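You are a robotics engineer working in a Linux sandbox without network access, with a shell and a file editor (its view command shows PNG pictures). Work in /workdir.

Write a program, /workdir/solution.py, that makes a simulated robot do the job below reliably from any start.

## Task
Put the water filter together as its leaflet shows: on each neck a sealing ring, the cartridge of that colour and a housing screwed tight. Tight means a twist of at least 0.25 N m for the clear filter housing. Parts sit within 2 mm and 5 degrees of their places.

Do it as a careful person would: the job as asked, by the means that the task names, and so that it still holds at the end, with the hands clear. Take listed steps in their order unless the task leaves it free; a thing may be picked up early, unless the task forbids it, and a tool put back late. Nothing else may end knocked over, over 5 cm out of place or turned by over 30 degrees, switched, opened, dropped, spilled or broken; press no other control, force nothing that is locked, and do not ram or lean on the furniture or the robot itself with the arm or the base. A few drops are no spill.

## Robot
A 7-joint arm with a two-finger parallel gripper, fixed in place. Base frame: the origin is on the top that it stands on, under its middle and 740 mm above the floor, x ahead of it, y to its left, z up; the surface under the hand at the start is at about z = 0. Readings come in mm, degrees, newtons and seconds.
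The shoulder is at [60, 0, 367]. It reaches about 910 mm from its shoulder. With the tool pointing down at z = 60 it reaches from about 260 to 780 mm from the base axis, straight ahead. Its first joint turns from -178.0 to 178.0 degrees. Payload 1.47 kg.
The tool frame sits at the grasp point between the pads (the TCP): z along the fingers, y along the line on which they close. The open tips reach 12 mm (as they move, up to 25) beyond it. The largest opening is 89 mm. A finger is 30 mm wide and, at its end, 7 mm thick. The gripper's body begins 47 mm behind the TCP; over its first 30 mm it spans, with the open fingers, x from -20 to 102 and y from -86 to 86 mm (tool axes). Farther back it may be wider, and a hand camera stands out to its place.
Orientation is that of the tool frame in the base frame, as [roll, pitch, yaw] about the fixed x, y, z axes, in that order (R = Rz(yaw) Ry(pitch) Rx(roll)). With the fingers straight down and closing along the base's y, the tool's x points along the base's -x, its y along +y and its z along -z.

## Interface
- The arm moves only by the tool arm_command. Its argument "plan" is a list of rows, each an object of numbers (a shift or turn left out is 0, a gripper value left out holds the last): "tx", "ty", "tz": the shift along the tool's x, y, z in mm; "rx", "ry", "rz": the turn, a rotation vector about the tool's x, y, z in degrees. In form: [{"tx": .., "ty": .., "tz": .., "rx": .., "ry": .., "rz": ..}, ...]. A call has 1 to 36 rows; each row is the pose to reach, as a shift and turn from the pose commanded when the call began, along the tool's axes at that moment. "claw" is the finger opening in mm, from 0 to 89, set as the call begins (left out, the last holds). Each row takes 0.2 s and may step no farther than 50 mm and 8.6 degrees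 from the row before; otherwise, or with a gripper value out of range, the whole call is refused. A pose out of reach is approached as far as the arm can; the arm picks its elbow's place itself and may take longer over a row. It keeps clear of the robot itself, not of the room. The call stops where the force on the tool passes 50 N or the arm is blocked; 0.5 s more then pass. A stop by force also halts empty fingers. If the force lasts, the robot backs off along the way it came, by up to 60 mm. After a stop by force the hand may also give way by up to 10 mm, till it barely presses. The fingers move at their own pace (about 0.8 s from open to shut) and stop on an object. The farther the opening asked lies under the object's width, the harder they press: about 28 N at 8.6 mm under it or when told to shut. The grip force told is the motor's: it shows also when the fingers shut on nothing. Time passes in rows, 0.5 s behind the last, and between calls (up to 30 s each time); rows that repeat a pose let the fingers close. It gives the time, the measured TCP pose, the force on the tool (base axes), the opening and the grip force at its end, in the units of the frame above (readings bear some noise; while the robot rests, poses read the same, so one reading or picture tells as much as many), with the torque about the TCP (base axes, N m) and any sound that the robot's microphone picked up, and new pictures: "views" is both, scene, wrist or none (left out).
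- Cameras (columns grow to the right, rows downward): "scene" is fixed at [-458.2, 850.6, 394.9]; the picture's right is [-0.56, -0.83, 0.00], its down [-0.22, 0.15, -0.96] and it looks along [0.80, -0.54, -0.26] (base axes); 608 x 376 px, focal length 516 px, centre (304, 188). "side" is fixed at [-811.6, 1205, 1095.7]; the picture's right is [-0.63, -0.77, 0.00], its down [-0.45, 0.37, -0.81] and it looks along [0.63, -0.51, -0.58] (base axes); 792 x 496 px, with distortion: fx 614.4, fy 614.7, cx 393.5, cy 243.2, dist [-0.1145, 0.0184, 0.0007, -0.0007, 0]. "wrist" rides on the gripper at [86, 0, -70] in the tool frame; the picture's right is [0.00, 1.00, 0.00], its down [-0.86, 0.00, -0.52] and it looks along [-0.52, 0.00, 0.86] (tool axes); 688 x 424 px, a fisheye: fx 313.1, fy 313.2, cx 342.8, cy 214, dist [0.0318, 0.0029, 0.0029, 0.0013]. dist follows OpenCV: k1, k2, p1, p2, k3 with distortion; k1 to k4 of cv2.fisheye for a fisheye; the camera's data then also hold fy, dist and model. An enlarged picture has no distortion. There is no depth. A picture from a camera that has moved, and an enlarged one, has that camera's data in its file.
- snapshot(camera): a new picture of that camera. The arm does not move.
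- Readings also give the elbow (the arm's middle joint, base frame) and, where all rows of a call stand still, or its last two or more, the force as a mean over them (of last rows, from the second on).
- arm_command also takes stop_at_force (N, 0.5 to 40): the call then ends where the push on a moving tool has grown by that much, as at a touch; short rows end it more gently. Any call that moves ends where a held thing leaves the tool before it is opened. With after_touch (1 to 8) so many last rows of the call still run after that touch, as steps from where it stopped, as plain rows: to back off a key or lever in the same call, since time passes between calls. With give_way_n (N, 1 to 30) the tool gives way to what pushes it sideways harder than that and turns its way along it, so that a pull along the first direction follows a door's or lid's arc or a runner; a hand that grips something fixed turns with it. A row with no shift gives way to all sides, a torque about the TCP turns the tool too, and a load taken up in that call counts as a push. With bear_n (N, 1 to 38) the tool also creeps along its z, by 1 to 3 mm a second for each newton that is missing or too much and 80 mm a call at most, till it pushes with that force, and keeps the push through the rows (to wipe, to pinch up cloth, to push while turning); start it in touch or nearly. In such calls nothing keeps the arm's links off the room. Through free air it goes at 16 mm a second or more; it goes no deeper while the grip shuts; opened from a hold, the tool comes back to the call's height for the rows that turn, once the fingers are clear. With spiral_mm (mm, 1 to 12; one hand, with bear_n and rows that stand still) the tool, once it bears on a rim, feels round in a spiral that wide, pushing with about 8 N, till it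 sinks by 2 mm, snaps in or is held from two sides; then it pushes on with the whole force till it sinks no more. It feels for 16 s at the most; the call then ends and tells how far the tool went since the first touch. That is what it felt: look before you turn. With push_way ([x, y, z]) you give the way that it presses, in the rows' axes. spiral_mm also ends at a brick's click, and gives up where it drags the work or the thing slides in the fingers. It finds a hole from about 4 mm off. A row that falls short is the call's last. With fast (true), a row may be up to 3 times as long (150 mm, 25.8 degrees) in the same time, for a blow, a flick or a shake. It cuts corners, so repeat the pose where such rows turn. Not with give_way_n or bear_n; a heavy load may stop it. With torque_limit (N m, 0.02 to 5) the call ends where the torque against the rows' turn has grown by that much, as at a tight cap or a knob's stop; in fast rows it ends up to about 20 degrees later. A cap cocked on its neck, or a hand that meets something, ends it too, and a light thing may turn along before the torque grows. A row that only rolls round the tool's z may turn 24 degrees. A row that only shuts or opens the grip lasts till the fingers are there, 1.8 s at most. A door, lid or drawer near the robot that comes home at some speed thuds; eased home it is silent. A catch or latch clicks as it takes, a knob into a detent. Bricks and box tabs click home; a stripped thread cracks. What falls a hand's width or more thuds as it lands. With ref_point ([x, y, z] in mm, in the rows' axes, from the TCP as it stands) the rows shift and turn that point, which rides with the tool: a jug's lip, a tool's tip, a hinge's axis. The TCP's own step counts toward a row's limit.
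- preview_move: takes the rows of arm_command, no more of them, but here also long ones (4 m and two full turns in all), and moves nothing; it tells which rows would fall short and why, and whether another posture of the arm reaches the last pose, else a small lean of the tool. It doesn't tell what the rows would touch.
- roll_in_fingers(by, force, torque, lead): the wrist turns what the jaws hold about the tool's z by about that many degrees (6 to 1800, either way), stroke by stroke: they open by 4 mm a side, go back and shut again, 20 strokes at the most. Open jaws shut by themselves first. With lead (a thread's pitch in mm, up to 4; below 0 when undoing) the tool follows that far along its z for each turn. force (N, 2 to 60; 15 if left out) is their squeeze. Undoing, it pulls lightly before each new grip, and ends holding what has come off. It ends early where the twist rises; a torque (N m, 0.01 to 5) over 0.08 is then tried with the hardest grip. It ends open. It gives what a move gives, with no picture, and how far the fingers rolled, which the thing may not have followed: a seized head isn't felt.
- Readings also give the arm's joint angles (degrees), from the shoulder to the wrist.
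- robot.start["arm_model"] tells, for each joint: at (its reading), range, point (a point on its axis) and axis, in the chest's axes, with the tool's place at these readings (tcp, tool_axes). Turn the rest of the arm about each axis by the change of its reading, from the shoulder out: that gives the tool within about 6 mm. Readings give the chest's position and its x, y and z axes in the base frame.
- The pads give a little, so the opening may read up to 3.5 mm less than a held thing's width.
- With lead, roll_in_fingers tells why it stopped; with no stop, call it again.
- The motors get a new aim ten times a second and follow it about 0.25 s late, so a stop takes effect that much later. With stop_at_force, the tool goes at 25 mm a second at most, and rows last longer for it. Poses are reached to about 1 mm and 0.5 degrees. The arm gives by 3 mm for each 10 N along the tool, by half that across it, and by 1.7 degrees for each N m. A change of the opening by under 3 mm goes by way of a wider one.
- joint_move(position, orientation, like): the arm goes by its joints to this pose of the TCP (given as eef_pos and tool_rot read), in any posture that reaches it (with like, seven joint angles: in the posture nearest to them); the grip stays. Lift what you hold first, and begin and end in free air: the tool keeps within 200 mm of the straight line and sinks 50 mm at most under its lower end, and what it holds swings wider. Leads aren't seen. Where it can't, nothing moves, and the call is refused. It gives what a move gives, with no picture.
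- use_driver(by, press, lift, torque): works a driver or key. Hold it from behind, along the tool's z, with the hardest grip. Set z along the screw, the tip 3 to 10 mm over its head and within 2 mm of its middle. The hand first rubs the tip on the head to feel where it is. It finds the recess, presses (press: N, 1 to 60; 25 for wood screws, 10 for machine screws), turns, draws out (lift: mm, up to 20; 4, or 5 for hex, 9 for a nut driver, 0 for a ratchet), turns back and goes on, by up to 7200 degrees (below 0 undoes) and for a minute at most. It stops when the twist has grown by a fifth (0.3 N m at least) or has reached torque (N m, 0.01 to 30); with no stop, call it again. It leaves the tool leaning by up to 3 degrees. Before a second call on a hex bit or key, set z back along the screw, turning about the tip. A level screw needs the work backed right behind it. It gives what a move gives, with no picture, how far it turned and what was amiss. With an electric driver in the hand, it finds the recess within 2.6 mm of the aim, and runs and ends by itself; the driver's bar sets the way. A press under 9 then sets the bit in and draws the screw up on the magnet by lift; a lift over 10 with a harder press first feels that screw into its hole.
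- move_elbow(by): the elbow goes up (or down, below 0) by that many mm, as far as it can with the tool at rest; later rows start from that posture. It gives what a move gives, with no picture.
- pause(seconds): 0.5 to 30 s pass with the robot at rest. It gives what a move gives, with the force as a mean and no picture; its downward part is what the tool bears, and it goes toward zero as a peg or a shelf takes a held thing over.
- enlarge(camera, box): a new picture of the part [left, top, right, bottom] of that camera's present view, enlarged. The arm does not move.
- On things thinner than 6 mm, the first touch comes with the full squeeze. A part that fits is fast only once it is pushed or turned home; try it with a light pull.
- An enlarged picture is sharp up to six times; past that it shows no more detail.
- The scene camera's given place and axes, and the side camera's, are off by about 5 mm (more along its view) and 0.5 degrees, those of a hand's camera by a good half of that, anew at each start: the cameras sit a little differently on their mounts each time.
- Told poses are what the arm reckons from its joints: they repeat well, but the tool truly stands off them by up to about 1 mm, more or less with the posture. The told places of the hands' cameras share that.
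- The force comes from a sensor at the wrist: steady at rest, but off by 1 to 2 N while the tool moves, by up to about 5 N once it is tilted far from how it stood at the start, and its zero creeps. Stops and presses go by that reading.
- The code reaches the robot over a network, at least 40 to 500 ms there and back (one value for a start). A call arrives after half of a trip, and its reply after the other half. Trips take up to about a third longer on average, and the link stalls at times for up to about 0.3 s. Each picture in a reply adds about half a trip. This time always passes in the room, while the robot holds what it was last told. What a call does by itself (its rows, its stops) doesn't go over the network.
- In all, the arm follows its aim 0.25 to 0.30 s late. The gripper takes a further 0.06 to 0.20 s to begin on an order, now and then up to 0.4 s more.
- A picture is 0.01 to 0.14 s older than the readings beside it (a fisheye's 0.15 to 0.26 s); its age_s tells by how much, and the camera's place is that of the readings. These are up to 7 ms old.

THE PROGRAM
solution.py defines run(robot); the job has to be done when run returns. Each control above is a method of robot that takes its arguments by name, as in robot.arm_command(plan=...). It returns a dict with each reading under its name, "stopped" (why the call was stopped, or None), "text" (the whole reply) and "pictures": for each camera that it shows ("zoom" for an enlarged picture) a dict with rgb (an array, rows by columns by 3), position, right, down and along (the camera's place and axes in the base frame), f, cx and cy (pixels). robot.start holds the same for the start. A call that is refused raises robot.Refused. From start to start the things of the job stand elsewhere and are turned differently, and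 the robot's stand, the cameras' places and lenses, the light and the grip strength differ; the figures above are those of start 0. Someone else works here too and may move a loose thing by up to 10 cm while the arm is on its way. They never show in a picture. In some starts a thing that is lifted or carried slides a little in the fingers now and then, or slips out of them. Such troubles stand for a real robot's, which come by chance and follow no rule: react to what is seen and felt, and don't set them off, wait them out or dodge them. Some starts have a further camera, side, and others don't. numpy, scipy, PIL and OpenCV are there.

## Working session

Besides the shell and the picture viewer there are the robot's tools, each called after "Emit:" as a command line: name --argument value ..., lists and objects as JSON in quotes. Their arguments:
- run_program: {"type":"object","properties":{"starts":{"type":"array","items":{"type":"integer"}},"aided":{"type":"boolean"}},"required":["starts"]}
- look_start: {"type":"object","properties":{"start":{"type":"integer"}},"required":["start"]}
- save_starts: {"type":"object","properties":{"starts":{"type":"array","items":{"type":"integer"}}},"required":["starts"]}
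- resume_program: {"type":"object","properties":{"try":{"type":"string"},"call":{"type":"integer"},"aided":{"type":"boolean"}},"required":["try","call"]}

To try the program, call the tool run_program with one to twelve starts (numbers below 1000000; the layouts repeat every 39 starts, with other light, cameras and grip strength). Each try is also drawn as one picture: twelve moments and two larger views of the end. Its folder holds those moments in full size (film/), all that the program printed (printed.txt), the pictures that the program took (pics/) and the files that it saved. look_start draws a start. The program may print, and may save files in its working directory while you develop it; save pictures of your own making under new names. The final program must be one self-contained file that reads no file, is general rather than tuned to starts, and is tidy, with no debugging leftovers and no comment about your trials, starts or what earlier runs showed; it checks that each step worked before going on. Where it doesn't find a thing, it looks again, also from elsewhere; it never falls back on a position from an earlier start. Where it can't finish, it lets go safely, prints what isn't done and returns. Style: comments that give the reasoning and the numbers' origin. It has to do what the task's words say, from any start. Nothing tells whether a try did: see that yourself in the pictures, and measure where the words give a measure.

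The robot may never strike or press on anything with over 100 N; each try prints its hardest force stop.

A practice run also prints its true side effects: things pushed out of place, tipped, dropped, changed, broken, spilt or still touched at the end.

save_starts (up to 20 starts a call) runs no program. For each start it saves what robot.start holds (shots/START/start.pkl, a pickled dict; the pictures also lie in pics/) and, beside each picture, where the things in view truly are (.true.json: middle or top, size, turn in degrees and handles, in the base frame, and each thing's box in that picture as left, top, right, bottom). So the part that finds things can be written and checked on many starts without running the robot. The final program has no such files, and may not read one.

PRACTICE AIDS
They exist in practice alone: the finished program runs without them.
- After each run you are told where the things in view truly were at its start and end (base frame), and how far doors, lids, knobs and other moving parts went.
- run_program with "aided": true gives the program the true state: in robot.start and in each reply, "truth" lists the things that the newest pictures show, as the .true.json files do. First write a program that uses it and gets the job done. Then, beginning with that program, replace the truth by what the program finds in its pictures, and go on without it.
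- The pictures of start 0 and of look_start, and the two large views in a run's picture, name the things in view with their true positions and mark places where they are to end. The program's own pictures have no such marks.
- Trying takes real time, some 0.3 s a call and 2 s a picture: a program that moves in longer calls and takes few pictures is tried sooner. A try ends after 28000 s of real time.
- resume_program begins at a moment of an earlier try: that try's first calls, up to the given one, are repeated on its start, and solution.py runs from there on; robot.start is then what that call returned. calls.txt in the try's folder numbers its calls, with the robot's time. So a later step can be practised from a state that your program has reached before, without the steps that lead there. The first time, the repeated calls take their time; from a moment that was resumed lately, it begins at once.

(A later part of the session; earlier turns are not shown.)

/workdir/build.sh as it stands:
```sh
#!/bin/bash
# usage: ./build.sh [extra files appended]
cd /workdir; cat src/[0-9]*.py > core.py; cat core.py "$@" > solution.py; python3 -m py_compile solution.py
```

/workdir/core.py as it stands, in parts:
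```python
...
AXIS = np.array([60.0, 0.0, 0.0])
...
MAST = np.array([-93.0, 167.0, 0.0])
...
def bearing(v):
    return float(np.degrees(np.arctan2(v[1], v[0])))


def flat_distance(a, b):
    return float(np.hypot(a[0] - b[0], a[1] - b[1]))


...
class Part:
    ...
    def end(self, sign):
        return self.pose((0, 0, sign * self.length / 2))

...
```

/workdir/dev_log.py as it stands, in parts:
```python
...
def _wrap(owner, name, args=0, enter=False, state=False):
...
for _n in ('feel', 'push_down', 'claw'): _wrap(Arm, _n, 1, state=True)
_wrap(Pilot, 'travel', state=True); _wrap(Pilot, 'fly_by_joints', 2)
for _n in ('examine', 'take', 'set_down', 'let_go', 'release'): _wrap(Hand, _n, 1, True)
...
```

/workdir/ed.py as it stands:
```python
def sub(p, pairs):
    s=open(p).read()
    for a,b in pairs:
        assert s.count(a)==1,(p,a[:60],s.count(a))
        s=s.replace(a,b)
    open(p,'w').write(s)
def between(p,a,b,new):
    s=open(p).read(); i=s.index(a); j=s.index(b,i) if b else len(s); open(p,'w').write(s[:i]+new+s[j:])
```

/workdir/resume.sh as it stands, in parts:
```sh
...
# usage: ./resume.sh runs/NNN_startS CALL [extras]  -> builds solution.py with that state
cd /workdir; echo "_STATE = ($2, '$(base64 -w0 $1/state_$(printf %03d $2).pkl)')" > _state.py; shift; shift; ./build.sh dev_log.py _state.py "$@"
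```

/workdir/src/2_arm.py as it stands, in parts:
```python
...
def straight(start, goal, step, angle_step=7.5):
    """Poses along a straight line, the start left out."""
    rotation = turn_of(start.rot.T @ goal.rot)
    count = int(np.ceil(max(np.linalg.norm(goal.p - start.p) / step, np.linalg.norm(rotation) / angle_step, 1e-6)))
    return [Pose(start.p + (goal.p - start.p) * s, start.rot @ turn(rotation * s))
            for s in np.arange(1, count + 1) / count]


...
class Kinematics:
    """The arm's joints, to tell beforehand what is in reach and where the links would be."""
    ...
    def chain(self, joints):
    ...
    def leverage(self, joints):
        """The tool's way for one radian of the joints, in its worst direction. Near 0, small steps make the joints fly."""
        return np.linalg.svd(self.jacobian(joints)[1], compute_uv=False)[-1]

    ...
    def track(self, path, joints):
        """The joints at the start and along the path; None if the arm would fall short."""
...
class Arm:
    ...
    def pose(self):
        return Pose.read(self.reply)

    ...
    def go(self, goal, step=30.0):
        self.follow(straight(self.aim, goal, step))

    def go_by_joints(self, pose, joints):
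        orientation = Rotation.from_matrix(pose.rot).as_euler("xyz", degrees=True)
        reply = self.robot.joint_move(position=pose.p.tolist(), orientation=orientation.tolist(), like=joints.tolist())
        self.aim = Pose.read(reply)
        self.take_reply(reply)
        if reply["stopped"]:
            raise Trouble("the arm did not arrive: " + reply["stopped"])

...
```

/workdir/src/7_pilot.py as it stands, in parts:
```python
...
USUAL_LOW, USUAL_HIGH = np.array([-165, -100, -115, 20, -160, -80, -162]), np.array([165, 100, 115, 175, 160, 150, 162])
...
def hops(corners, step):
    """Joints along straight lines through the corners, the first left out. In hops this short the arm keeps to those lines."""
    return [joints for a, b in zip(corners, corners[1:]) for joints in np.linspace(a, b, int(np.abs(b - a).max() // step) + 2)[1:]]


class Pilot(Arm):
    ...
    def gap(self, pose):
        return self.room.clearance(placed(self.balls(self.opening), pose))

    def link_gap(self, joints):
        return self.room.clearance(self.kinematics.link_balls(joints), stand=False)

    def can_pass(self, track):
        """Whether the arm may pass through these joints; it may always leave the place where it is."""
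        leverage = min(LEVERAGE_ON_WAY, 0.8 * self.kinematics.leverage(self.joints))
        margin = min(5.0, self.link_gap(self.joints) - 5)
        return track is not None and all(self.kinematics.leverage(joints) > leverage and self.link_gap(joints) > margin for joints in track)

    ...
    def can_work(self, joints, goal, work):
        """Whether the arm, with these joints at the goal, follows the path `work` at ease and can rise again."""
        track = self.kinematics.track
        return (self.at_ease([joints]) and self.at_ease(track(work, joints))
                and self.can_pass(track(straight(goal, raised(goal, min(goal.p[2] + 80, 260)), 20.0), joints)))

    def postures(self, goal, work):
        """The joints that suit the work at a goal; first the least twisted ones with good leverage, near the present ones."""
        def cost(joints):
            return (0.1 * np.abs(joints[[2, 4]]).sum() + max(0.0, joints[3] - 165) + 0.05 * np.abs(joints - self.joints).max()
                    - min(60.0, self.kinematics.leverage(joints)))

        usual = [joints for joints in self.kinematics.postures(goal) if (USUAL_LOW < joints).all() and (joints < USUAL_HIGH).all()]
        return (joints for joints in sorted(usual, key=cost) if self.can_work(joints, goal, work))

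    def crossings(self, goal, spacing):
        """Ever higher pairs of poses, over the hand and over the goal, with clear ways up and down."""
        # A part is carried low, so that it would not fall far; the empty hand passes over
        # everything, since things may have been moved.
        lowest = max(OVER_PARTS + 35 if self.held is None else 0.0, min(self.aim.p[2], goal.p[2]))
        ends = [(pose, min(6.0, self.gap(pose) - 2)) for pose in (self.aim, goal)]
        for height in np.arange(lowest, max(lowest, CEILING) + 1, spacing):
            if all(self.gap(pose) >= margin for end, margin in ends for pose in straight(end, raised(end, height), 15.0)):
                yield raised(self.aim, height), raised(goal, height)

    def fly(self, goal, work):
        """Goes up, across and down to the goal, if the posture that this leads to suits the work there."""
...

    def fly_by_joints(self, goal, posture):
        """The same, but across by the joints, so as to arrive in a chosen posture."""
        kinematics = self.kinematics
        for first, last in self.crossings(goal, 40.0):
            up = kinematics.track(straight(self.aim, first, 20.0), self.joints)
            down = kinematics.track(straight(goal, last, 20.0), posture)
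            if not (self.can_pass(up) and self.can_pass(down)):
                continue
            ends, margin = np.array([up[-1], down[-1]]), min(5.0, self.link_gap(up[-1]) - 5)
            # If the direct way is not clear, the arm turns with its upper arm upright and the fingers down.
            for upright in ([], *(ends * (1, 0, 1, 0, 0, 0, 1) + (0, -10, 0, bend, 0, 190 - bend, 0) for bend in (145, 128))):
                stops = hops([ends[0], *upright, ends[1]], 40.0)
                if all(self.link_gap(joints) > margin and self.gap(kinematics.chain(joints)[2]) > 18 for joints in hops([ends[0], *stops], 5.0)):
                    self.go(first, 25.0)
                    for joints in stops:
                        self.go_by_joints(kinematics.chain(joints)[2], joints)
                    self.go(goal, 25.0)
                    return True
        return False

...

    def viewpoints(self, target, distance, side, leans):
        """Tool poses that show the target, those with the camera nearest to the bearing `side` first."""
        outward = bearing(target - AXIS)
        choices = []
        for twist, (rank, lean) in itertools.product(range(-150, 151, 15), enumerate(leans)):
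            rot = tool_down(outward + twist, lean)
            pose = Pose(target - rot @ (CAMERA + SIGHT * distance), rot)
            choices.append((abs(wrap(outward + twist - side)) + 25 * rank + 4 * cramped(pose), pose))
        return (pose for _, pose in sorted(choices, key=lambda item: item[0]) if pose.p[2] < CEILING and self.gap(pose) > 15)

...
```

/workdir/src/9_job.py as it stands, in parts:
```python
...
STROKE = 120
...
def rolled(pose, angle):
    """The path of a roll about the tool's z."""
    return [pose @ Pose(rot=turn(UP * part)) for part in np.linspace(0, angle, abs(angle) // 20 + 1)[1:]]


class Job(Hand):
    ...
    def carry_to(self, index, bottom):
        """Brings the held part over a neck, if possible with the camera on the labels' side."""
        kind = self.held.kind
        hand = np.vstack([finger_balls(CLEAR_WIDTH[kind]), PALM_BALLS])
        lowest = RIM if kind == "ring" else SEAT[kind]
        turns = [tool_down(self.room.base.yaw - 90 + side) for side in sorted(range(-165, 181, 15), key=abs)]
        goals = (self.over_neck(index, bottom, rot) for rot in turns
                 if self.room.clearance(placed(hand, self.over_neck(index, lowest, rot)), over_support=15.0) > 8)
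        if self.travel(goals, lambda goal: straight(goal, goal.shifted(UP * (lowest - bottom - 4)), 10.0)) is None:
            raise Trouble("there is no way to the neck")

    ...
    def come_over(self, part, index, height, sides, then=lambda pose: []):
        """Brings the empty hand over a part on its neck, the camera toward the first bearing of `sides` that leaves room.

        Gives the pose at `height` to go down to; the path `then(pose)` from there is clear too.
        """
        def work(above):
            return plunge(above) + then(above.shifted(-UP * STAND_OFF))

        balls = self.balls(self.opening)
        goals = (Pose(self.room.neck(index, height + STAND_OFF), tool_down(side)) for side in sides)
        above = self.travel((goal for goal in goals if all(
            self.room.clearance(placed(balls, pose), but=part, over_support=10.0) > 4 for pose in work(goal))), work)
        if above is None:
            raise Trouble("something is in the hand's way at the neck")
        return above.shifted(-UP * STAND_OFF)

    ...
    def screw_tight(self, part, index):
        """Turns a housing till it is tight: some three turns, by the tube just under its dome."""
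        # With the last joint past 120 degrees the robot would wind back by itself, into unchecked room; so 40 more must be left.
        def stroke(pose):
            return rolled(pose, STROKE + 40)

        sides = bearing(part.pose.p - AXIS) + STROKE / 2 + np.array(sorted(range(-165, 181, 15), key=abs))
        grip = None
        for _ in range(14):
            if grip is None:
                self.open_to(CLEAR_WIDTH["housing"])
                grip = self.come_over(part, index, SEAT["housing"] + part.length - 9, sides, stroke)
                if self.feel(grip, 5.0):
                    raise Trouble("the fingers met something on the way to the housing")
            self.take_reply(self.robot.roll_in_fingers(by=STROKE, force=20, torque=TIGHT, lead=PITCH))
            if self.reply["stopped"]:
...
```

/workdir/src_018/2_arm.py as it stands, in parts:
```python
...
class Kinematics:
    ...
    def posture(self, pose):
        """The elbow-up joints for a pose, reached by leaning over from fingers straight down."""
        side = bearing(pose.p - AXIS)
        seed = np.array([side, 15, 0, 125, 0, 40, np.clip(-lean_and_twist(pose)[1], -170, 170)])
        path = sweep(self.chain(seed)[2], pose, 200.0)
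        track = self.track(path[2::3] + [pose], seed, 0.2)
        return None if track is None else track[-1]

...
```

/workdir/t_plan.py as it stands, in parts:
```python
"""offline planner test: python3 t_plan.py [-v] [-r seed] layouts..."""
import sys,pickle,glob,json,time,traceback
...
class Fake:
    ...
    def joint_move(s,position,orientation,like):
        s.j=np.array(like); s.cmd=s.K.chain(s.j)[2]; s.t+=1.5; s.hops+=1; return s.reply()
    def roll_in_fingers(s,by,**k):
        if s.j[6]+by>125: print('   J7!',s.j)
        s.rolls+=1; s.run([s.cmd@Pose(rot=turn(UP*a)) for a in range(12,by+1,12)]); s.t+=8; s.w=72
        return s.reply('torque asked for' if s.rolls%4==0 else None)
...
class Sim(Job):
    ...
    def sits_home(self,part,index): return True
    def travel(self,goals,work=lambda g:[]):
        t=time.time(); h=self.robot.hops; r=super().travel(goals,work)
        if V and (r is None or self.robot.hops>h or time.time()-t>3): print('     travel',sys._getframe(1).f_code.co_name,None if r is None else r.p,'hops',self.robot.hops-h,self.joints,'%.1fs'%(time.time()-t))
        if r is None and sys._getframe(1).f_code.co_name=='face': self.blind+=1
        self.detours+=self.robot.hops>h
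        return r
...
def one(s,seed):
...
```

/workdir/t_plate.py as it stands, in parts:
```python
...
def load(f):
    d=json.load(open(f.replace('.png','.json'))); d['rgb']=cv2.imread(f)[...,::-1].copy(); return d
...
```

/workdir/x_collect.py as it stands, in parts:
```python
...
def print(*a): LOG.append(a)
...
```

```bash
cd /workdir && export OMP_NUM_THREADS=1 OPENBLAS_NUM_THREADS=1 && python3 - <<'E'
from ed import *
between('src/7_pilot.py','    def fly_by_joints(','    def viewpoints(','''    def fly_by_joints(self, goal, posture, bend):
        """The same, but across by the joints, so as to arrive in a chosen posture.

        With a `bend` of the elbow, the arm makes the turn with its upper arm upright and the fingers down.
        """
        kinematics = self.kinematics
        for first, last in self.crossings(goal, 40.0):
            up = kinematics.track(straight(self.aim, first, 20.0), self.joints)
            down = kinematics.track(straight(goal, last, 20.0), posture)
            if not (self.can_pass(up) and self.can_pass(down)):
                return False
            ends, margin = np.array([up[-1], down[-1]]), min(5.0, self.link_gap(up[-1]) - 5)
            upright = ends * (1, 0, 1, 0, 0, 0, 1) + (0, -10, 0, bend, 0, 190 - bend, 0) if bend else []
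            stops = hops([ends[0], *upright, ends[1]], 45.0)
            if all(self.gap(kinematics.chain(joints)[2]) > 18 and self.link_gap(joints) > margin for joints in hops([ends[0], *stops], 5.0)):
                self.go(first, 25.0)
                for joints in stops:
                    self.go_by_joints(kinematics.chain(joints)[2], joints)
                self.go(goal, 25.0)
                return True
        return False

    def travel(self, goals, work=lambda goal: [], choice=4):
        """Goes to one of the first few goals that have a clear way and from which the path `work(goal)` can be followed.

        Gives that goal, or None.
        """
        goals = (goal for goal in goals if next(self.postures(goal, work(goal)), None) is not None)
        for _ in range(3):
            tried = []
            for goal in itertools.islice(goals, choice):
                if self.fly(goal, work(goal)):
                    return goal
                tried.append(goal)
            ends = [(goal, joints) for goal in tried for joints in itertools.islice(self.postures(goal, work(goal)), 2)]
            ends.sort(key=lambda end: self.strain(end[1]))
            for bend, (goal, joints) in itertools.product((0, 145, 128), ends[:6]):
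                if self.fly_by_joints(goal, joints, bend):
                    return goal
        return None

''')
between('src/7_pilot.py','    def postures(self, goal, work)','    def crossings(','''    def strain(self, joints):
        """A cost for postures that are twisted, folded up, weak or far from the present one."""
        return (0.1 * np.abs(joints[[1, 2, 4]]).sum() + max(0.0, joints[3] - 165) + 0.1 * np.abs(joints - self.joints).max()
                - min(45.0, self.kinematics.leverage(joints)))

    def postures(self, goal, work):
        """The joints that suit the work at a goal, the best first."""
        usual = [joints for joints in self.kinematics.postures(goal) if (USUAL_LOW < joints).all() and (joints < USUAL_HIGH).all()]
        return (joints for joints in sorted(usual, key=self.strain) if self.can_work(joints, goal, work))

''')
sub('src/9_job.py',[("""        # With the last joint past 120 degrees the robot would wind back by itself, into unchecked room; so 40 more must be left.
        def stroke(pose):
            return rolled(pose, STROKE + 40)

        sides = bearing(part.pose.p - AXIS) + STROKE / 2 + np.array(sorted(range(-165, 181, 15), key=abs))
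""","""        # The hand is wound back between short strokes, so that it keeps to the room that was checked.
        def stroke(pose):
            return rolled(pose, STROKE)

        sides = self.aim.yaw + np.arange(0, 360, 15)
"""),
("> 4 for pose in work(goal))), work)","> 4 for pose in work(goal))), work, 12)"),
("(lowest - bottom - 4)), 10.0)) is None","(lowest - bottom - 4)), 10.0), 8) is None")])
sub('t_plan.py',[("def travel(self,goals,work=lambda g:[]):","def travel(self,goals,work=lambda g:[],choice=4):"),("super().travel(goals,work)","super().travel(goals,work,choice)"),("if s.j[6]+by>125:","if s.j[6]>62:")])
sub('dev_log.py',[("_wrap(Pilot, 'fly_by_joints', 2)","pass")])
E
./build.sh dev_log.py;  timeout 500 python3 t_plan.py -v 12 | cut -c1-250 & timeout 500 python3 t_plan.py 21 6 2 | cut -c1-400 > p1.txt; wait; cat p1.txt
```

```text
     travel face [ 119. -287.  315.] hops 5 [-79. -40.  -1. 154.   1.  61. -14.] 1.6s
     travel face [ 172. -138.  179.] hops 3 [-139.  -46.   64.  164. -128.  -54.   18.] 1.3s
     travel face [ 182. -134.  179.] hops 11 [-104.  -17.   47.  157. -159.  -37.  -72.] 2.3s
fit ring 0
     travel face [292.  25. 147.] hops 3 [ -99.  -54.   85.  156. -111.  -60.   26.] 1.6s
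   took ring [293.  32.  22.] angle 0 [-104.  -78.  107.  153.  -80.  -71.  148.]
fit ring 1
     travel face [357. -42. 147.] hops 7 [ -8. -10.  -0. 163.   0.  27. -76.] 2.9s
   took ring [360. -35.  22.] angle 0 [-14.  19.   5. 158. -22.   4.  58.]
     travel carry_to [ 197. -140.  101.] hops 3 [  25.   33.  -87.  165. -110.  -36.  157.] 5.1s
fit ring 2
   took ring [ 427. -102.   22.] angle 0 [  22.   54.  -56.  123. -109.  -45.  143.]
     travel carry_to [ 101. -179.  101.] hops 0 [  -4.   42.  -90.  168. -103.  -44.  148.] 3.1s
fit white 0
   took white [ 172. -343.   52.] angle 0 [ -33.   43.  -53.  124. -124.  -41.   82.]
     travel carry_to [236. -74. 148.] hops 3 [-117.  -37.   75.  162. -124.  -44.  -33.] 6.6s
fit black 1
     travel face [ -31. -377.  177.] hops 3 [-104.   -0.    0.  145.    0.   35.   76.] 2.2s
   took black [ -38. -377.   52.] angle 0 [-104.   17.   -1.  145.    1.   18.  -46.]
     travel carry_to [ 176. -134.  148.] hops 3 [-140.  -36.   71.  165. -125.  -43. -104.] 6.3s
fit orange 2
     travel face [ 108. -455.  177.] hops 3 [-84.  11.   0. 130.   0.  38.  31.] 1.0s
   took orange [ 105. -462.   52.] angle 0 [-92.  26.   7. 129.  -7.  25. -55.]
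     travel carry_to [ 116. -194.  148.] hops 3 [ 27. -52. -79. 162. 113. -57.  51.] 6.1s
fit housing 0
     travel face [388.  54. 188.] hops 3 [  9. -12.   0. 156.   0.  36. -61.] 1.4s
   took housing [390.  61.  63.] angle 0 [ -4.   7.  13. 156.  -5.  17.  49.]
     travel carry_to [236. -74. 222.] hops 8 [-112.  -52.   60.  158. -131.  -65.  -61.] 10.6s
fit housing 1
     travel face [477. -41. 188.] hops 3 [ -6.   4.   0. 138.   0.  38. -46.] 0.6s
   took housing [483. -36.  63.] angle 0 [ -2.  18.  -2. 138.   2.  24.  44.]
     travel carry_to [ 176. -134.  222.] hops 4 [ 39. -54. -57. 161. 132. -66.  36.] 5.8s
fit housing 2
     travel face [309. 174. 176.] hops 3 [ 35. -16.   0. 162.   0.  34. -46.] 3.2s
   took housing [310. 181.  51.] angle 0 [ 20.   6.  14. 161.  -7.  12.  50.]
     travel carry_to [ 116. -194.  222.] hops 3 [ 19. -54. -63. 157. 128. -67.  71.] 9.6s
     travel come_over [ 116. -194.  187.] hops 1 [ 25. -63. -71. 161. 117. -71.  51.] 5.8s
     travel come_over [ 116. -194.  187.] hops 3 [ 25. -63. -71. 161. 117. -71.  51.] 4.0s
     travel come_over [ 116. -194.  187.] hops 3 [ 25. -63. -71. 161. 117. -71.  51.] 4.1s
     travel come_over [ 116. -194.  187.] hops 3 [ 25. -63. -71. 161. 117. -71.  51.] 4.8s
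12 0 t571 calls 260 pics 47 sets 0 blind 0 detours 21 hops 81 lev 33 jump 10 short 0 cpu 98 
21 0 t531 calls 226 pics 47 sets 0 blind 0 detours 19 hops 58 lev 31 jump 24 short 0 cpu 74 
6 0 t574 calls 256 pics 51 sets 1 blind 0 detours 17 hops 77 lev 27 jump 23 short 0 cpu 57 
2 0 t582 calls 264 pics 46 sets 0 blind 1 detours 19 hops 97 lev 24 jump 39 short 0 cpu 62 
```

```bash
cd /workdir && export OMP_NUM_THREADS=1 OPENBLAS_NUM_THREADS=1 && (nohup python3 t_plan.py 13 1 7 16 24 25 26 32 27 29 30 15 18 0 4 10 36 3 5 8 9 11 14 17 19 20 22 23 28 31 33 34 35 37 38 > p1.txt 2>&1 &)
```

```text
(no output)
```

Emit:
run_program --starts '[12]'

```text
start 12: the program ran to its end; ended at 261 s after 179 calls; force stops 0; side effects: none; picture: runs/023_start12/film.png
truly, at the start (base frame, mm): red sealing ring middle [293.0, 32.0, 22.0], turned 45.0 degrees; white filter cartridge middle [172.0, -343.0, 52.0], turned -85.0 degrees; red sealing ring middle [360.0, -35.0, 22.0], turned 45.0 degrees; black filter cartridge middle [-38.0, -377.0, 52.0], turned -146.0 degrees; red sealing ring middle [427.0, -102.0, 22.0], turned 45.0 degrees; orange filter cartridge middle [105.0, -462.0, 52.0], turned 69.0 degrees; clear filter housing middle [483.0, -36.0, 63.0], turned 75.0 degrees; clear filter housing middle [390.0, 61.0, 63.0], turned -141.0 degrees; clear filter housing middle [310.0, 181.0, 51.0], turned -15.0 degrees; filter leaflet middle [368.0, -406.0, 133.0], turned -136.0 degrees; green parts board middle [208.0, -187.0, 10.0], turned -135.0 degrees; filter base middle [151.0, -150.0, 79.0], turned -135.0 degrees
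truly, at the end (base frame, mm): red sealing ring middle [236.0, -74.0, 42.0], turned -92.0 degrees; white filter cartridge middle [172.0, -343.0, 52.0], turned -85.0 degrees; red sealing ring middle [176.0, -134.0, 42.0], turned -32.0 degrees; black filter cartridge middle [-38.0, -377.0, 52.0], turned -146.0 degrees; red sealing ring middle [569.0, -145.0, 2.0], turned -75.0 degrees; orange filter cartridge middle [105.0, -462.0, 52.0], turned 69.0 degrees; clear filter housing middle [483.0, -36.0, 63.0], turned 75.0 degrees; clear filter housing middle [390.0, 61.0, 63.0], turned -141.0 degrees; clear filter housing middle [310.0, 181.0, 51.0], turned -15.0 degrees; filter leaflet middle [368.0, -406.0, 133.0], turned -136.0 degrees; filter base middle [151.0, -150.0, 79.0], turned -135.0 degrees; green parts board middle [208.0, -187.0, 10.0], turned -135.0 degrees
Looking again, because it found no way there; nothing moved
Looking again, because it found no way there; nothing moved
Looking again, because it found no way there; nothing moved
Looking again, because it found no way there; nothing moved
Looking again, because it found no way there; nothing moved
Looking again, because it found no way there; nothing moved
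Looking again, because it found no way there; nothing moved
Looking again, because it found no way there; nothing moved
Looking again, because it found no way there; nothing moved
Not done: the cartridge of neck 1 from the inlet
Not done: the housing of neck 1 from the inlet
Not done: the cartridge of neck 2 from the inlet
Not done: the housing of neck 2 from the inlet
Not done: the ring of neck 3 from the inlet
Not done: the cartridge of neck 3 from the inlet
Not done: the housing of neck 3 from the inlet
```

```bash
cd /workdir; grep -v "pic enl\|pic snap" runs/023_start12/log.txt | cut -c1-210 | head -170; cat p1.txt
```

```text
   0     0    0 >survey ()
   3     8    8  travel  -> P[352.4 155.6 314.6]/y28.0/l20 | P[352.2 155.6 314.8]/y27.9/l20 w88.8 F [0.  0.3 0. ] J [ 22. -44.   7. 162.   7.  42.  -5.] None
   6    11   15  travel  -> P[530.3  -8.6 314.6]/y-1.0/l20 | P[530.6  -8.9 314.5]/y-1.0/l20 w88.8 F [0.1 0.3 0. ] J [  2. -11.  -3. 138.  -1.  33.   0.] None
   9    14   20  travel  -> P[ 336.2 -144.1  314.6]/y-27.5/l20 | P[ 336.1 -143.8  314.3]/y-27.4/l20 w88.8 F [ 0.1  0.  -0.1] J [-19. -50.  -9. 165. -10.  45.   8.] None
  12    16   25  travel  -> P[273.3 -26.5 314.9]/y-7.1/l5 | P[274.2 -26.5 315.2]/y-7.3/l5 w88.8 F [-0.1  0.3 -0.1] J [ -4. -62.  -2. 164.  -2.  72.   2.] None
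  15    18   32  joint_move [363.5 -35.7 346.5] [ -4. -36.  -3. 146.  -2.  67.   3.] [-4.  0. -1.] None None None
  16    20   35  joint_move [473.5 -46.7 325.6] [ -3. -10.  -3. 128.  -0.  62.   3.] [-1. -2. -1.] None None None
  17    21   36  joint_move [ 365.9 -281.3  325.5] [-42. -10.  -1. 128.   0.  62.  -6.] [-2.  1. -1.] None None None
  18    23   38  joint_move [ 144.5 -406.8  325.6] [-76. -10.  -2. 128.  -1.  62. -13.] [-1.  2.  0.] None None None
  18    25   39  !travel Refused('it found no way there; nothing moved')
  18    25   39 !survey Refused('it found no way there; nothing moved')
  18    25   39 >let_go ()
  19    28   42 >survey ()
  21    31   46  travel  -> P[-103.6 -334.8  314.6]/y-116.0/l20 | P[-104.4 -335.1  313.6]/y-116.2/l20 w88.8 F [ 0.1  0.3 -0.2] J [-100.  -33.  -16.  155.  -14.   38.   11.] None
  24    33   52  travel  -> P[  21.8 -472.9  314.6]/y-94.6/l20 | P[  21.5 -473.4  314. ]/y-94.7/l20 w88.8 F [-0.1  0.4 -0.1] J [-84. -10. -11. 137.  -3.  33.   2.] None
  27    36   56  travel  -> P[ 181.6 -341.8  314.6]/y-70.4/l20 | P[ 181.2 -342.   314.2]/y-70.5/l20 w88.8 F [ 0.2  0.1 -0.1] J [-71. -35.   0. 157.   0.  38.  -0.] None
  30    38   62  travel  -> P[ 111.9 -286.7  314.9]/y-79.7/l5 | P[ 111.4 -286.1  314.9]/y-79.6/l5 w88.8 F [0.  0.2 0. ] J [-86. -41.   6. 155.   5.  61.  -4.] None
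  33    40   69  joint_move [ 126.8 -411.1  324.7] [-86. -10.   5. 128.  -0.  62.  -4.] [-3.  1.  0.] None None None
  34    42   72  joint_move [ 354.7 -293.3  325.6] [-47. -10.   2. 128.  -0.  62.   5.] [-3.  2.  0.] None None None
  35    44   74  joint_move [470.9 -62.5 325.6] [ -9. -10.   0. 128.   0.  62.  14.] [-6.  4.  0.] None None None
  36    46   76  joint_move [360.7 -47.8 346.4] [ -9. -36.   0. 146.  -0.  68.  14.] [ 0.  3. -1.] None None None
  37    48   78  joint_move [271.  -36.3 314.6] [ -9. -62.   0. 164.  -1.  73.  14.] [-4.  2.  0.] None None None
  38    51   79  travel  -> P[270.7 -36.7 314.9]/y-22.1/l5 | P[270.8 -37.6 315.7]/y-22.2/l5 w88.8 F [0.1 0.2 0.1] J [ -9. -62.   0. 164.  -1.  73.  13.] None
  41    53   83  travel  -> P[ 336.2 -144.1  314.6]/y-27.5/l20 | P[ 335.5 -144.1  314.9]/y-27.4/l20 w88.8 F [ 0.2  0.3 -0.1] J [-19. -50.  -9. 165. -10.  45.   8.] None
  44    56   88  travel  -> P[530.3  -8.6 314.6]/y-1.0/l20 | P[530.6  -8.2 314.1]/y-1.0/l20 w88.8 F [0.2 0.2 0.3] J [  2. -11.  -2. 138.  -1.  33.   1.] None
  47    58   94  travel  -> P[352.4 155.6 314.6]/y28.0/l20 | P[352.2 155.6 314.4]/y28.1/l20 w88.8 F [ 0.4  0.  -0.1] J [ 21. -43.   7. 162.   7.  42.  -6.] None
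  48    58   97  find_leaflet  -> P[ 302.  -340.4    0. ]/y-136.4/l0
  48    58   97  find_napkin  -> ([549.  195.2   0. ], 129.76)
  48    58   97  find_base  -> P[ 178.1 -132.     0. ]/y-134.8/l0
  50    62  104  joint_move [464.7  73.3 411.3] [ 27. -45. -17. 162.  47.  10.  34.] [-2.  5. -1.] None None None
  51    64  106  joint_move [ 420.7 -143.7  311.9] [ 31. -45. -40. 164.  85. -21.  77.] [-1.  6. -3.] None None None
  52    65  108  joint_move [ 177.3 -137.3  179.7] [ 38. -44. -65. 163. 128. -53. 112.] [-2.  3.  0.] None None None
  53    68  109  travel  -> P[ 177.8 -137.4  179.3]/y86.8/l0 | P[ 178.3 -137.7  179.6]/y86.4/l0 w88.8 F [ 0.1  0.3 -0.1] J [ 39. -44. -65. 163. 128. -53. 113.] None
  56    72  120  joint_move [ 177.8 -135.   379. ] [ 32. -52. -38. 139. 151. -86.  63.] [-3.  2.  0.] None None None
  57    74  124  joint_move [ 177.7 -132.9  379.1] [ 34. -53. -38. 139. 150. -87.  25.] [0. 2. 0.] None None None
  58    75  126  joint_move [ 177.4 -130.6  379. ] [ 36. -54. -38. 140. 150. -88. -12.] [-3.  1. -1.] None None None
  59    77  129  joint_move [ 176.8 -128.6  379.2] [ 38. -56. -38. 140. 150. -89. -48.] [-5.  5. -1.] None None None
  60    78  131  joint_move [ 176.6 -126.4  379.3] [ 39. -56. -38. 141. 150. -89. -86.] [ 2.  4. -1.] None None None
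  61    82  134  travel  -> P[ 177.  -126.6  179.3]/y-78.2/l0 | P[ 177.1 -127.4  178.9]/y-78.2/l0 w88.8 F [ 0.2  0.3 -0.1] J [ 40. -46. -63. 165. 128. -54. -78.] None
  64    86  140  travel  -> P[ 183.  -129.5  179.3]/y-153.2/l0 | P[ 183.6 -129.7  179. ]/y-153.1/l0 w88.8 F [-0.1  0.1 -0.2] J [ 27. -26. -57. 160. 145. -41. -26.] None
  65    86  143  fit_mount  -> (P[ 2.1 -0.4 -2.6]/y-0.0/l0, P[ 174.9 -132.5   -0.1]/y-135.3/l0, 0.95)
  65    86  143  read_labels  -> (white, black, orange)
  65    86  144  find_parts  -> ((ring@[294.7  36.2  20.7]/[ 2.  1. 57.], 0.86), (ring@[362.2 -31.8  20. ]/[ 2. -1. 57.], 0.84), (ring@[ 430.  -100.1   19.8]/[-1. -1. 57.], 0.79))
  65    86  146  find_parts  -> ((housing@[312.9 183.9  52.4]/[ 0. -3. 57.], 0.73), (housing@[392.3  63.9  58.4]/[-1. -2. 57.], 0.71), (housing@[486.8 -35.4  58.9]/[ 1.  0. 57.], 0.69))
  65    86  146  find_parts  -> ((white@[ 173.  -343.2   53.1]/[-1.  0. 57.], 0.87))
  65    86  147  find_parts  -> ((black@[ -38.2 -376.1   50.5]/[ 0. -1. 57.], 0.77))
  65    86  147  find_parts  -> ((orange@[ 103.5 -464.7   46.9]/[-4. -2. 57.], 0.83))
  65    86  147 >fit (ring, 0)
  65    86  147  >examine (ring@[294.7  36.2  20.7]/[ 2.  1. 57.])
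  67    95  161   travel  -> P[288.8  40.6 145.4]/y-36.2/l0 | P[289.6  39.7 145.7]/y-36.4/l1 w88.8 F [-0.1  0.2  0. ] J [115. -26. -90. 152. 133. -38. -78.] None
  70    99  170   travel  -> P[290.4  30.3 145.4]/y53.8/l0 | P[291.5  30.2 145.7]/y53.7/l0 w88.8 F [0.3 0.2 0. ] J [ 112.  -52.  -85.  156.  112.  -57. -150.] None
  71    99  173   measure_part (ring@[292.2  32.6  21.9]/[ 0.  0. 57.], 1.00)
  71    99  173  >take (ring@[292.2  32.6  21.9]/[ 0.  0. 57.])
  72   102  176   claw (24.00) -> None | P[291.5  30.2 145.7]/y53.7/l0 w23.5 F [0.2 0.3 0.2] J [ 112.  -52.  -85.  156.  112.  -57. -150.] None
  74   105  182   joint_move [365.9 -59.8 292.3] [  66.  -27.  -38.  154.  115.  -56. -131.] [-5.  5. -4.] None None None
  75   106  184   joint_move [360.7 -85.  284.5] [  27.   -3.    3.  154.  115.  -56. -108.] [-4. -2.  1.] None None None
  76   108  187   joint_move [307.8 -59.  163.5] [-17.  21.  48. 153. 116. -54. -88.] [-4.  4. -2.] None None None
  77   110  190   joint_move [303.2  51.2 150.6] [-61.  45.  93. 151. 118. -53. -68.] [-5.  4.  0.] None None None
  78   113  192   travel  -> P[302.9  51.   94.8]/y-30.0/l0 | P[302.6  51.1  94.2]/y-29.6/l0 w23.5 F [ 0.1  0.2 -0.1] J [-50.  43.  78. 154. 105. -43. -58.] None
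  79   113  194   fit_part  -> (ring@[292.5  32.7  21.9]/[ 0.  0. 57.], 1.00)
  81   118  203   feel (P[303.1  51.1  43.9]/y-30.0/l0) -> True | P[303.   50.9  45.3]/y-30.1/l0 w23.5 F [0.4 0.3 0.8] J [-40.  45.  63. 155.  90. -39. -46.] stopped in row 14: the force on the tool changed by 
  83   120  211   claw (0.00) -> None | P[303.   50.9  45.4]/y-30.1/l0 w11.1 F [ 0.1 -0.1  0.4] J [-40.  45.  63. 155.  90. -39. -46.] None
  83   120  211  take  -> True
  83   120  211  >place (0)
  85   126  234   joint_move [284.1 -29.4 127.5] [-80.  34.  90. 156. 121. -40. -22.] [-7.  2. -1.] None None None
  86   127  237   joint_move [240.5 -93.5 125.7] [-104.   27.   93.  159.  127.  -34.   22.] [-3.  3.  0.] None None None
  87   130  240   travel  -> P[240.7 -93.4 100.9]/y-165.3/l0 | P[240.9 -93.6 101.2]/y-165.6/l0 w11.1 F [ 0.2  0.1 -0.1] J [-91.  23.  80. 160. 123. -27.  27.] None
  87   130  240   >align (0, 76.00)
  88   130  241    fit_part  -> (ring@[235.2 -72.3  78. ]/[ 2. -0. 57.], 0.98)
  88   130  241    held ring@[ 0.  21.3 23. ]/[  0.   0. -57.] => ring@[ 0.2 22.  23.2]/[ -2.  -1. -57.]
  88   130  241    fit_base  -> (P[ 175.  -132.6   -0.1]/y-135.3/l0, 0.98)
  90   134  251   feel (P[240.2 -94.1  77.4]/y-165.4/l3) -> True | P[240.2 -94.2  82.1]/y-165.4/l3 w11.1 F [0.4 0.6 3.4] J [-75.  15.  63. 163. 122. -15.  30.] stopped in row 7: the force on the tool changed by
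  90   134  251   >release ()
  91   135  254    claw (24.00) -> None | P[240.1 -94.2  81.9]/y-165.4/l3 w24.3 F [0.3 0.3 0. ] J [-75.  15.  63. 163. 121. -15.  30.] None
  92   137  258   release  -> ring@[235.5 -73.1  58.5]/[-0.  0. 57.]
  92   137  258  place  -> ring@[235.5 -73.1  58.5]/[-0.  0. 57.]
  92   137  258  >sits_home (ring@[235.5 -73.1  58.5]/[-0.  0. 57.], 0)
  93   137  260   fit_part  -> (ring@[235.4 -72.9  41.4]/[-1. -0. 57.], 0.98)
  93   137  260  sits_home  -> True
  93   137  260 >fit (ring, 1)
  93   137  260  >examine (ring@[362.2 -31.8  20. ]/[ 2. -1. 57.])
  95   142  269   travel  -> P[357.6 -26.1 144.7]/y-51.0/l0 | P[358.1 -26.7 144.7]/y-50.9/l0 w24.3 F [ 0.4  0.2 -0.1] J [-70.  49.  84. 141. 115. -56. -68.] None
  98   146  277   travel  -> P[356.5 -36.4 144.7]/y39.0/l0 | P[356.7 -36.1 144.6]/y38.9/l0 w24.3 F [ 0.4  0.2 -0.1] J [ -73.   66.   89.  142.  105.  -70. -152.] None
  99   146  279   measure_part (ring@[359.  -34.5  21.9]/[ 0. -0. 57.], 1.00)
  99   146  279  >take (ring@[359.  -34.5  21.9]/[ 0. -0. 57.])
 101   151  287   travel  -> P[374.1 -19.5  94.8]/y-45.0/l0 | P[374.4 -19.7  94.7]/y-44.9/l0 w24.3 F [0.1 0.5 0.1] J [-60.  53.  73. 139. 106. -53. -67.] None
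 102   151  289   fit_part  -> (ring@[359.  -34.6  21.8]/[ 0. -0. 57.], 1.00)
 104   155  299   feel (P[374.1 -19.6  43.7]/y-45.0/l0) -> True | P[373.7 -19.9  45.3]/y-44.9/l0 w24.3 F [0.2 0.6 0.6] J [-54.  57.  64. 139.  96. -49. -60.] stopped in row 14: the force on the tool changed by 
 106   158  309   claw (0.00) -> None | P[373.7 -20.   45.3]/y-44.9/l0 w11.1 F [ 0.1  0.5 -0.1] J [-54.  57.  64. 139.  96. -49. -60.] None
 106   158  309  take  -> True
 106   158  309  >place (1)
 108   166  344   travel  -> P[ 193.4 -143.3  100.9]/y-120.3/l0 | P[ 192.8 -143.3  101.3]/y-120.4/l0 w11.1 F [0.  0.4 0. ] J [-111.   19.   79.  161.  128.  -24.  -42.] None
 108   166  344   >align (1, 76.00)
 109   166  346    fit_part  -> (ring@[ 174.2 -131.7   78.1]/[ 0.  0. 57.], 0.98)
 109   166  346    held ring@[ 0.  21.3 23. ]/[  0.   0. -57.] => ring@[-0.6 21.9 23.2]/[ -0.  -0. -57.]
 109   166  346    fit_base  -> (P[ 174.8 -132.5   -0.1]/y-135.4/l0, 0.97)
 111   170  354   feel (P[ 193.2 -144.1   77.3]/y-120.4/l0) -> True | P[ 193.8 -144.8   81.3]/y-120.4/l0 w11.1 F [0.5 0.8 1.3] J [-96.  18.  65. 162. 121. -19. -34.] stopped in row 7: the force on the tool chan
 113   172  362   feel (P[ 193.2 -144.1   77.3]/y-120.4/l0) -> True | P[ 192.9 -144.3   81.4]/y-120.4/l1 w11.1 F [0.7 1.3 1.5] J [-96.  18.  65. 162. 121. -18. -34.] stopped in row 5: the force on the tool chan
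 113   172  362   >release ()
 114   174  365    claw (24.00) -> None | P[ 192.9 -144.3   81.4]/y-120.4/l0 w24.3 F [0.2 0.3 0. ] J [-96.  18.  65. 162. 121. -18. -34.] None
 115   176  367   release  -> ring@[ 174.5 -132.7   58. ]/[-0.  0. 57.]
 115   176  367  place  -> ring@[ 174.5 -132.7   58. ]/[-0.  0. 57.]
 115   176  367  >sits_home (ring@[ 174.5 -132.7   58. ]/[-0.  0. 57.], 1)
 116   176  369   fit_part  -> (ring@[ 175.1 -132.4   41.7]/[ 0. -0. 57.], 0.93)
 116   176  369  sits_home  -> True
 116   176  369 >fit (ring, 2)
 116   176  369  >examine (ring@[ 430.  -100.1   19.8]/[-1. -1. 57.])
 118   179  374   travel  -> P[426.3 -93.7 144.5]/y-60.1/l0 | P[426.8 -94.1 144.5]/y-60.1/l0 w24.3 F [0.3 0.4 0. ] J [-64.  49.  70. 120. 122. -57. -81.] None
 121   183  381   travel  -> P[ 422.9 -102.   144.5]/y14.9/l0 | P[ 423.2 -102.3  144.2]/y14.5/l0 w24.3 F [0.4 0.5 0.1] J [ -70.   61.   80.  122.  111.  -67. -150.] None
 122   183  384   measure_part (ring@[ 425.9 -101.5   21.7]/[ 0. -0. 57.], 1.00)
 122   183  384  >take (ring@[ 425.9 -101.5   21.7]/[ 0. -0. 57.])
 124   187  390   travel  -> P[ 410.9 -116.6   94.8]/y-45.0/l0 | P[ 410.5 -116.4   94.6]/y-44.9/l0 w24.3 F [0.  0.5 0.3] J [-66.  53.  66. 124. 113. -53. -92.] None
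 125   187  392   fit_part  -> (ring@[ 426.1 -101.6   21.7]/[ 0. -0. 57.], 1.00)
 127   192  399   feel (P[ 411.  -116.7   43.8]/y-45.0/l0) -> True | P[ 410.7 -117.    44.9]/y-44.9/l0 w24.3 F [0.1 0.3 0.7] J [-62.  58.  60. 124. 105. -49. -88.] stopped in row 14: the force on the tool chang
 129   194  411   claw (0.00) -> None | P[ 410.7 -116.9   45.1]/y-44.9/l0 w11.1 F [0.2 0.4 0.9] J [-62.  58.  60. 124. 105. -49. -88.] None
 129   194  411  take  -> True
 129   194  411  >place (2)
 131   199  441   joint_move [ 357.6 -165.2  102.1] [-82.  46.  68. 134. 114. -45. -50.] [-4.  2.  0.] None None None
 132   201  445   joint_move [ 290.7 -194.6  109.9] [-99.  38.  73. 143. 117. -39.  -7.] [-4.  1.  0.] None None None
 133   202  448   joint_move [ 214.  -204.2  108.5] [-116.   30.   76.  151.  120.  -33.   34.] [-8.  1. -1.] None None None
 133   204  449   !travel Refused('it found no way there; nothing moved')
 133   204  449  !place Refused('it found no way there; nothing moved')
 133   204  449 !fit Refused('it found no way there; nothing moved')
 133   204  449 >let_go ()
 133   204  449  >set_down ()
 135   209  456   travel  -> P[ 562.4 -123.9   45. ]/y-165.0/l0 | P[ 563.1 -125.    44.6]/y-165.3/l1 w11.1 F [0.2 0.4 0. ] J [-42.  77.  60.  75. 112. -66.  10.] None
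 136   209  458   fit_part  -> (ring@[ 568.8 -145.    22.5]/[ 5.  2. 57.], 1.00)
 136   209  458   held ring@[  0.  -21.3  23. ]/[  0.   0. -57.] => ring@[ -0.4 -20.6  22.4]/[ -6.   0. -57.]
 138   212  463   feel (P[ 560.3 -125.5   21.5]/y-165.2/l6) -> True | P[ 560.7 -126.    26.3]/y-165.3/l6 w11.1 F [-0.4  0.6  1.2] J [-47.  76.  60.  84. 108. -57.  15.] stopped in row 7: the force on the tool c
 138   212  463   >release ()
 139   213  465    claw (24.00) -> None | P[ 560.7 -126.    26.3]/y-165.3/l6 w24.3 F [0.3 0.4 0.5] J [-47.  76.  60.  84. 108. -57.  15.] None
 140   215  468   release  -> ring@[ 568.4 -145.2    4.1]/[ 0. -0. 57.]
 140   215  468  set_down  -> ring@[ 568.4 -145.2    4.1]/[ 0. -0. 57.]
 140   215  468 >survey ()
 142   218  477  joint_move [735.7  20.3 285.5] [-24.  36.  45. 102.  80. -27.   8.] [-2.  7. -2.] None None None
 143   220  480  joint_move [637.2 255.1 340.9] [ -1.  12.  26. 118.  38.  12.   5.] [-4.  2. -2.] None None None
 144   222  481  joint_move [421.4 195.8 314.8] [ 28. -14.   0. 135.   0.  54.   0.] [-3.  0. -1.] None None None
 145   224  482  travel  -> P[421.7 195.7 314.9]/y28.4/l5 | P[421.7 196.1 314.7]/y28.2/l5 w24.3 F [0.1 0.5 0.2] J [ 28. -14.   0. 135.   0.  54.   0.] None
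 146   226  484  claw (89.00) -> None | P[421.8 196.  314.6]/y28.6/l5 w88.3 F [-0.1  0.4  0.1] J [ 28. -14.   0. 135.   0.  54.  -0.] None
 149   229  489  travel  -> P[528.3  -6.  314.6]/y-0.7/l20 | P[529.6  -6.2 314.9]/y-0.3/l20 w88.3 F [0.2 0.8 0.2] J [ 12. -12. -12. 138.  -5.  33.   3.] None
 152   232  495  travel  -> P[ 335.8 -143.3  314.6]/y-27.5/l20 | P[ 335.9 -142.9  315.2]/y-27.5/l20 w88.3 F [0.  0.5 0.1] J [-11. -51. -16. 164. -19.  47.  14.] None
 155   234  501  travel  -> P[350.9 -37.6 293.7]/y-7.4/l10 | P[351.6 -36.7 294.1]/y-7.3/l10 w88.3 F [-0.1  0.2  0.3] J [  6. -25. -12. 144.  -5.  70.   5.] None
 158   237  513  joint_move [431.  -33.8 228.6] [  7. -10. -13. 145.  -0.  45.   5.] [-2.  0.  0.] None None None
 159   238  516  joint_move [ 338.7 -248.5  229.9] [-34. -10.  -8. 145.  -0.  45.  -4.] [0. 2. 0.] None None None
 160   241  519  joint_move [ 135.  -365.2  230.1] [-75. -10.  -3. 145.  -1.  45. -14.] [-2.  4.  0.] None None None
 160   242  519  !travel Refused('it found no way there; nothing moved')
 160   242  519 !survey Refused('it found no way there; nothing moved')
 160   242  519 >let_go ()
 161   245  523 >survey ()
 162   247  526  !travel Refused('it found no way there; nothing moved')
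 162   247  526 !survey Refused('it found no way there; nothing moved')
 162   247  526 >let_go ()
 163   249  528 >survey ()
 164   251  531  !travel Refused('it found no way there; nothing moved')
 164   251  531 !survey Refused('it found no way there; nothing moved')
 164   251  531 >let_go ()
 165   253  533 >survey ()
 166   254  537  !travel Refused('it found no way there; nothing moved')
 166   254  537 !survey Refused('it found no way there; nothing moved')
 166   254  537 >let_go ()
 166   254  537 >survey ()
 167   256  540  !travel Refused('it found no way there; nothing moved')
 167   256  540 !survey Refused('it found no way there; nothing moved')
 167   256  540 >let_go ()
 167   256  540 >survey ()
 168   258  543  !travel Refused('it found no way there; nothing moved')
 168   258  543 !survey Refused('it found no way there; nothing moved')
 168   258  543 >let_go ()
 168   258  543 >survey ()
 169   259  545  !travel Refused('it found no way there; nothing moved')
13 0 t614 calls 284 pics 50 sets 1 blind 1 detours 21 hops 104 lev 33 jump 14 short 0 cpu 83 
1 0 t592 calls 253 pics 55 sets 2 blind 0 detours 15 hops 67 lev 22 jump 20 short 0 cpu 54 
7 0 t565 calls 246 pics 51 sets 1 blind 0 detours 18 hops 67 lev 30 jump 17 short 0 cpu 63 
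16 0 t573 calls 255 pics 51 sets 1 blind 0 detours 18 hops 77 lev 25 jump 26 short 0 cpu 75 
24 0 t545 calls 236 pics 51 sets 1 blind 0 detours 18 hops 58 lev 30 jump 27 short 0 cpu 50 
25 0 t563 calls 233 pics 51 sets 1 blind 0 detours 15 hops 57 lev 26 jump 22 short 0 cpu 61 
26 0 t637 calls 278 pics 59 sets 3 blind 0 detours 18 hops 77 lev 24 jump 21 short 0 cpu 57 
   J7! [ 83. -50. -81. 164. 111. -54.  63.]
   J7! [ 83. -52. -81. 164. 110. -56.  64.]
32 0 t572 calls 250 pics 51 sets 1 blind 0 detours 20 hops 66 lev 33 jump 19 short 0 cpu 61 
27 0 t550 calls 224 pics 51 sets 1 blind 0 detours 16 hops 48 lev 34 jump 12 short 0 cpu 51 
```

View /workdir/runs/023_start12/film.png

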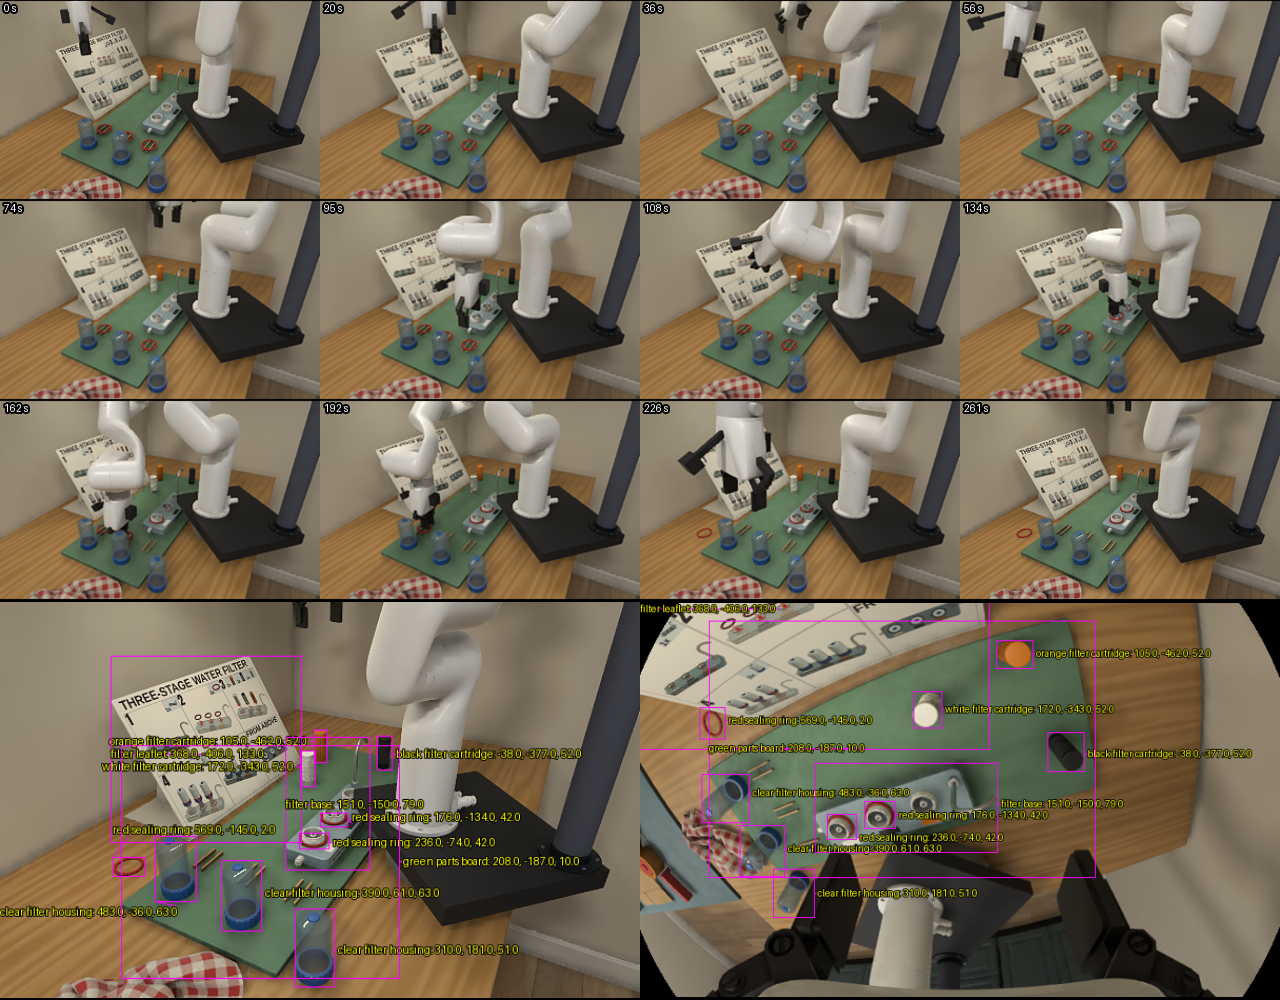

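```bash
cd /workdir && export OMP_NUM_THREADS=1 OPENBLAS_NUM_THREADS=1 && python3 - <<'E'
import pickle
st=pickle.load(open('shots/12/start.pkl','rb'))
keep={k:st[k] for k in ('arm_model','chest position','chest axes','eef_pos','tool_rot')}
open('x_model.py','w').write('\n_MODEL = %r\n'%keep)
E
cat > x_jm.py <<'E'

def run(robot):
    np.set_printoptions(suppress=True, precision=0, linewidth=200)
    K = Kinematics(_MODEL); print('model' , 'arm_model' in robot.start, robot.start['joint angles'])
    def jm(j):
        j = np.array(j, float); P = K.chain(j)[2]
        try:
            r = robot.joint_move(position=P.p.tolist(), orientation=Rotation.from_matrix(P.rot).as_euler('xyz', degrees=True).tolist(), like=j.tolist())
            e = np.abs(np.array(r['joint angles']) - j).max()
            return True, e
        except robot.Refused as e:
            return False, 0
    def mast(j):
        pts = K.chain(np.array(j, float))[0]; return round(flat_distance(pts[3], MAST)), round(flat_distance(pts[2], MAST))
    for j1 in (-100, -76, -55, -35, -15):
        out = [jm([j1, -10, 0, 128, 0, 62, 0])[0]]
        for j2 in (-20, -28, -36, -44, -52, -60):
            j = [j1, j2, 0, 128 - (j2 + 10) * 0.75, 0, 62 - (j2 + 10) * .25, 0]
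            ok, e = jm(j); out.append((j2, ok, round(e), mast(j)))
            if not ok: break
        print(j1, out); jm([j1, -10, 0, 128, 0, 62, 0])
E
./build.sh x_model.py x_jm.py
```

```text
(no output)
```

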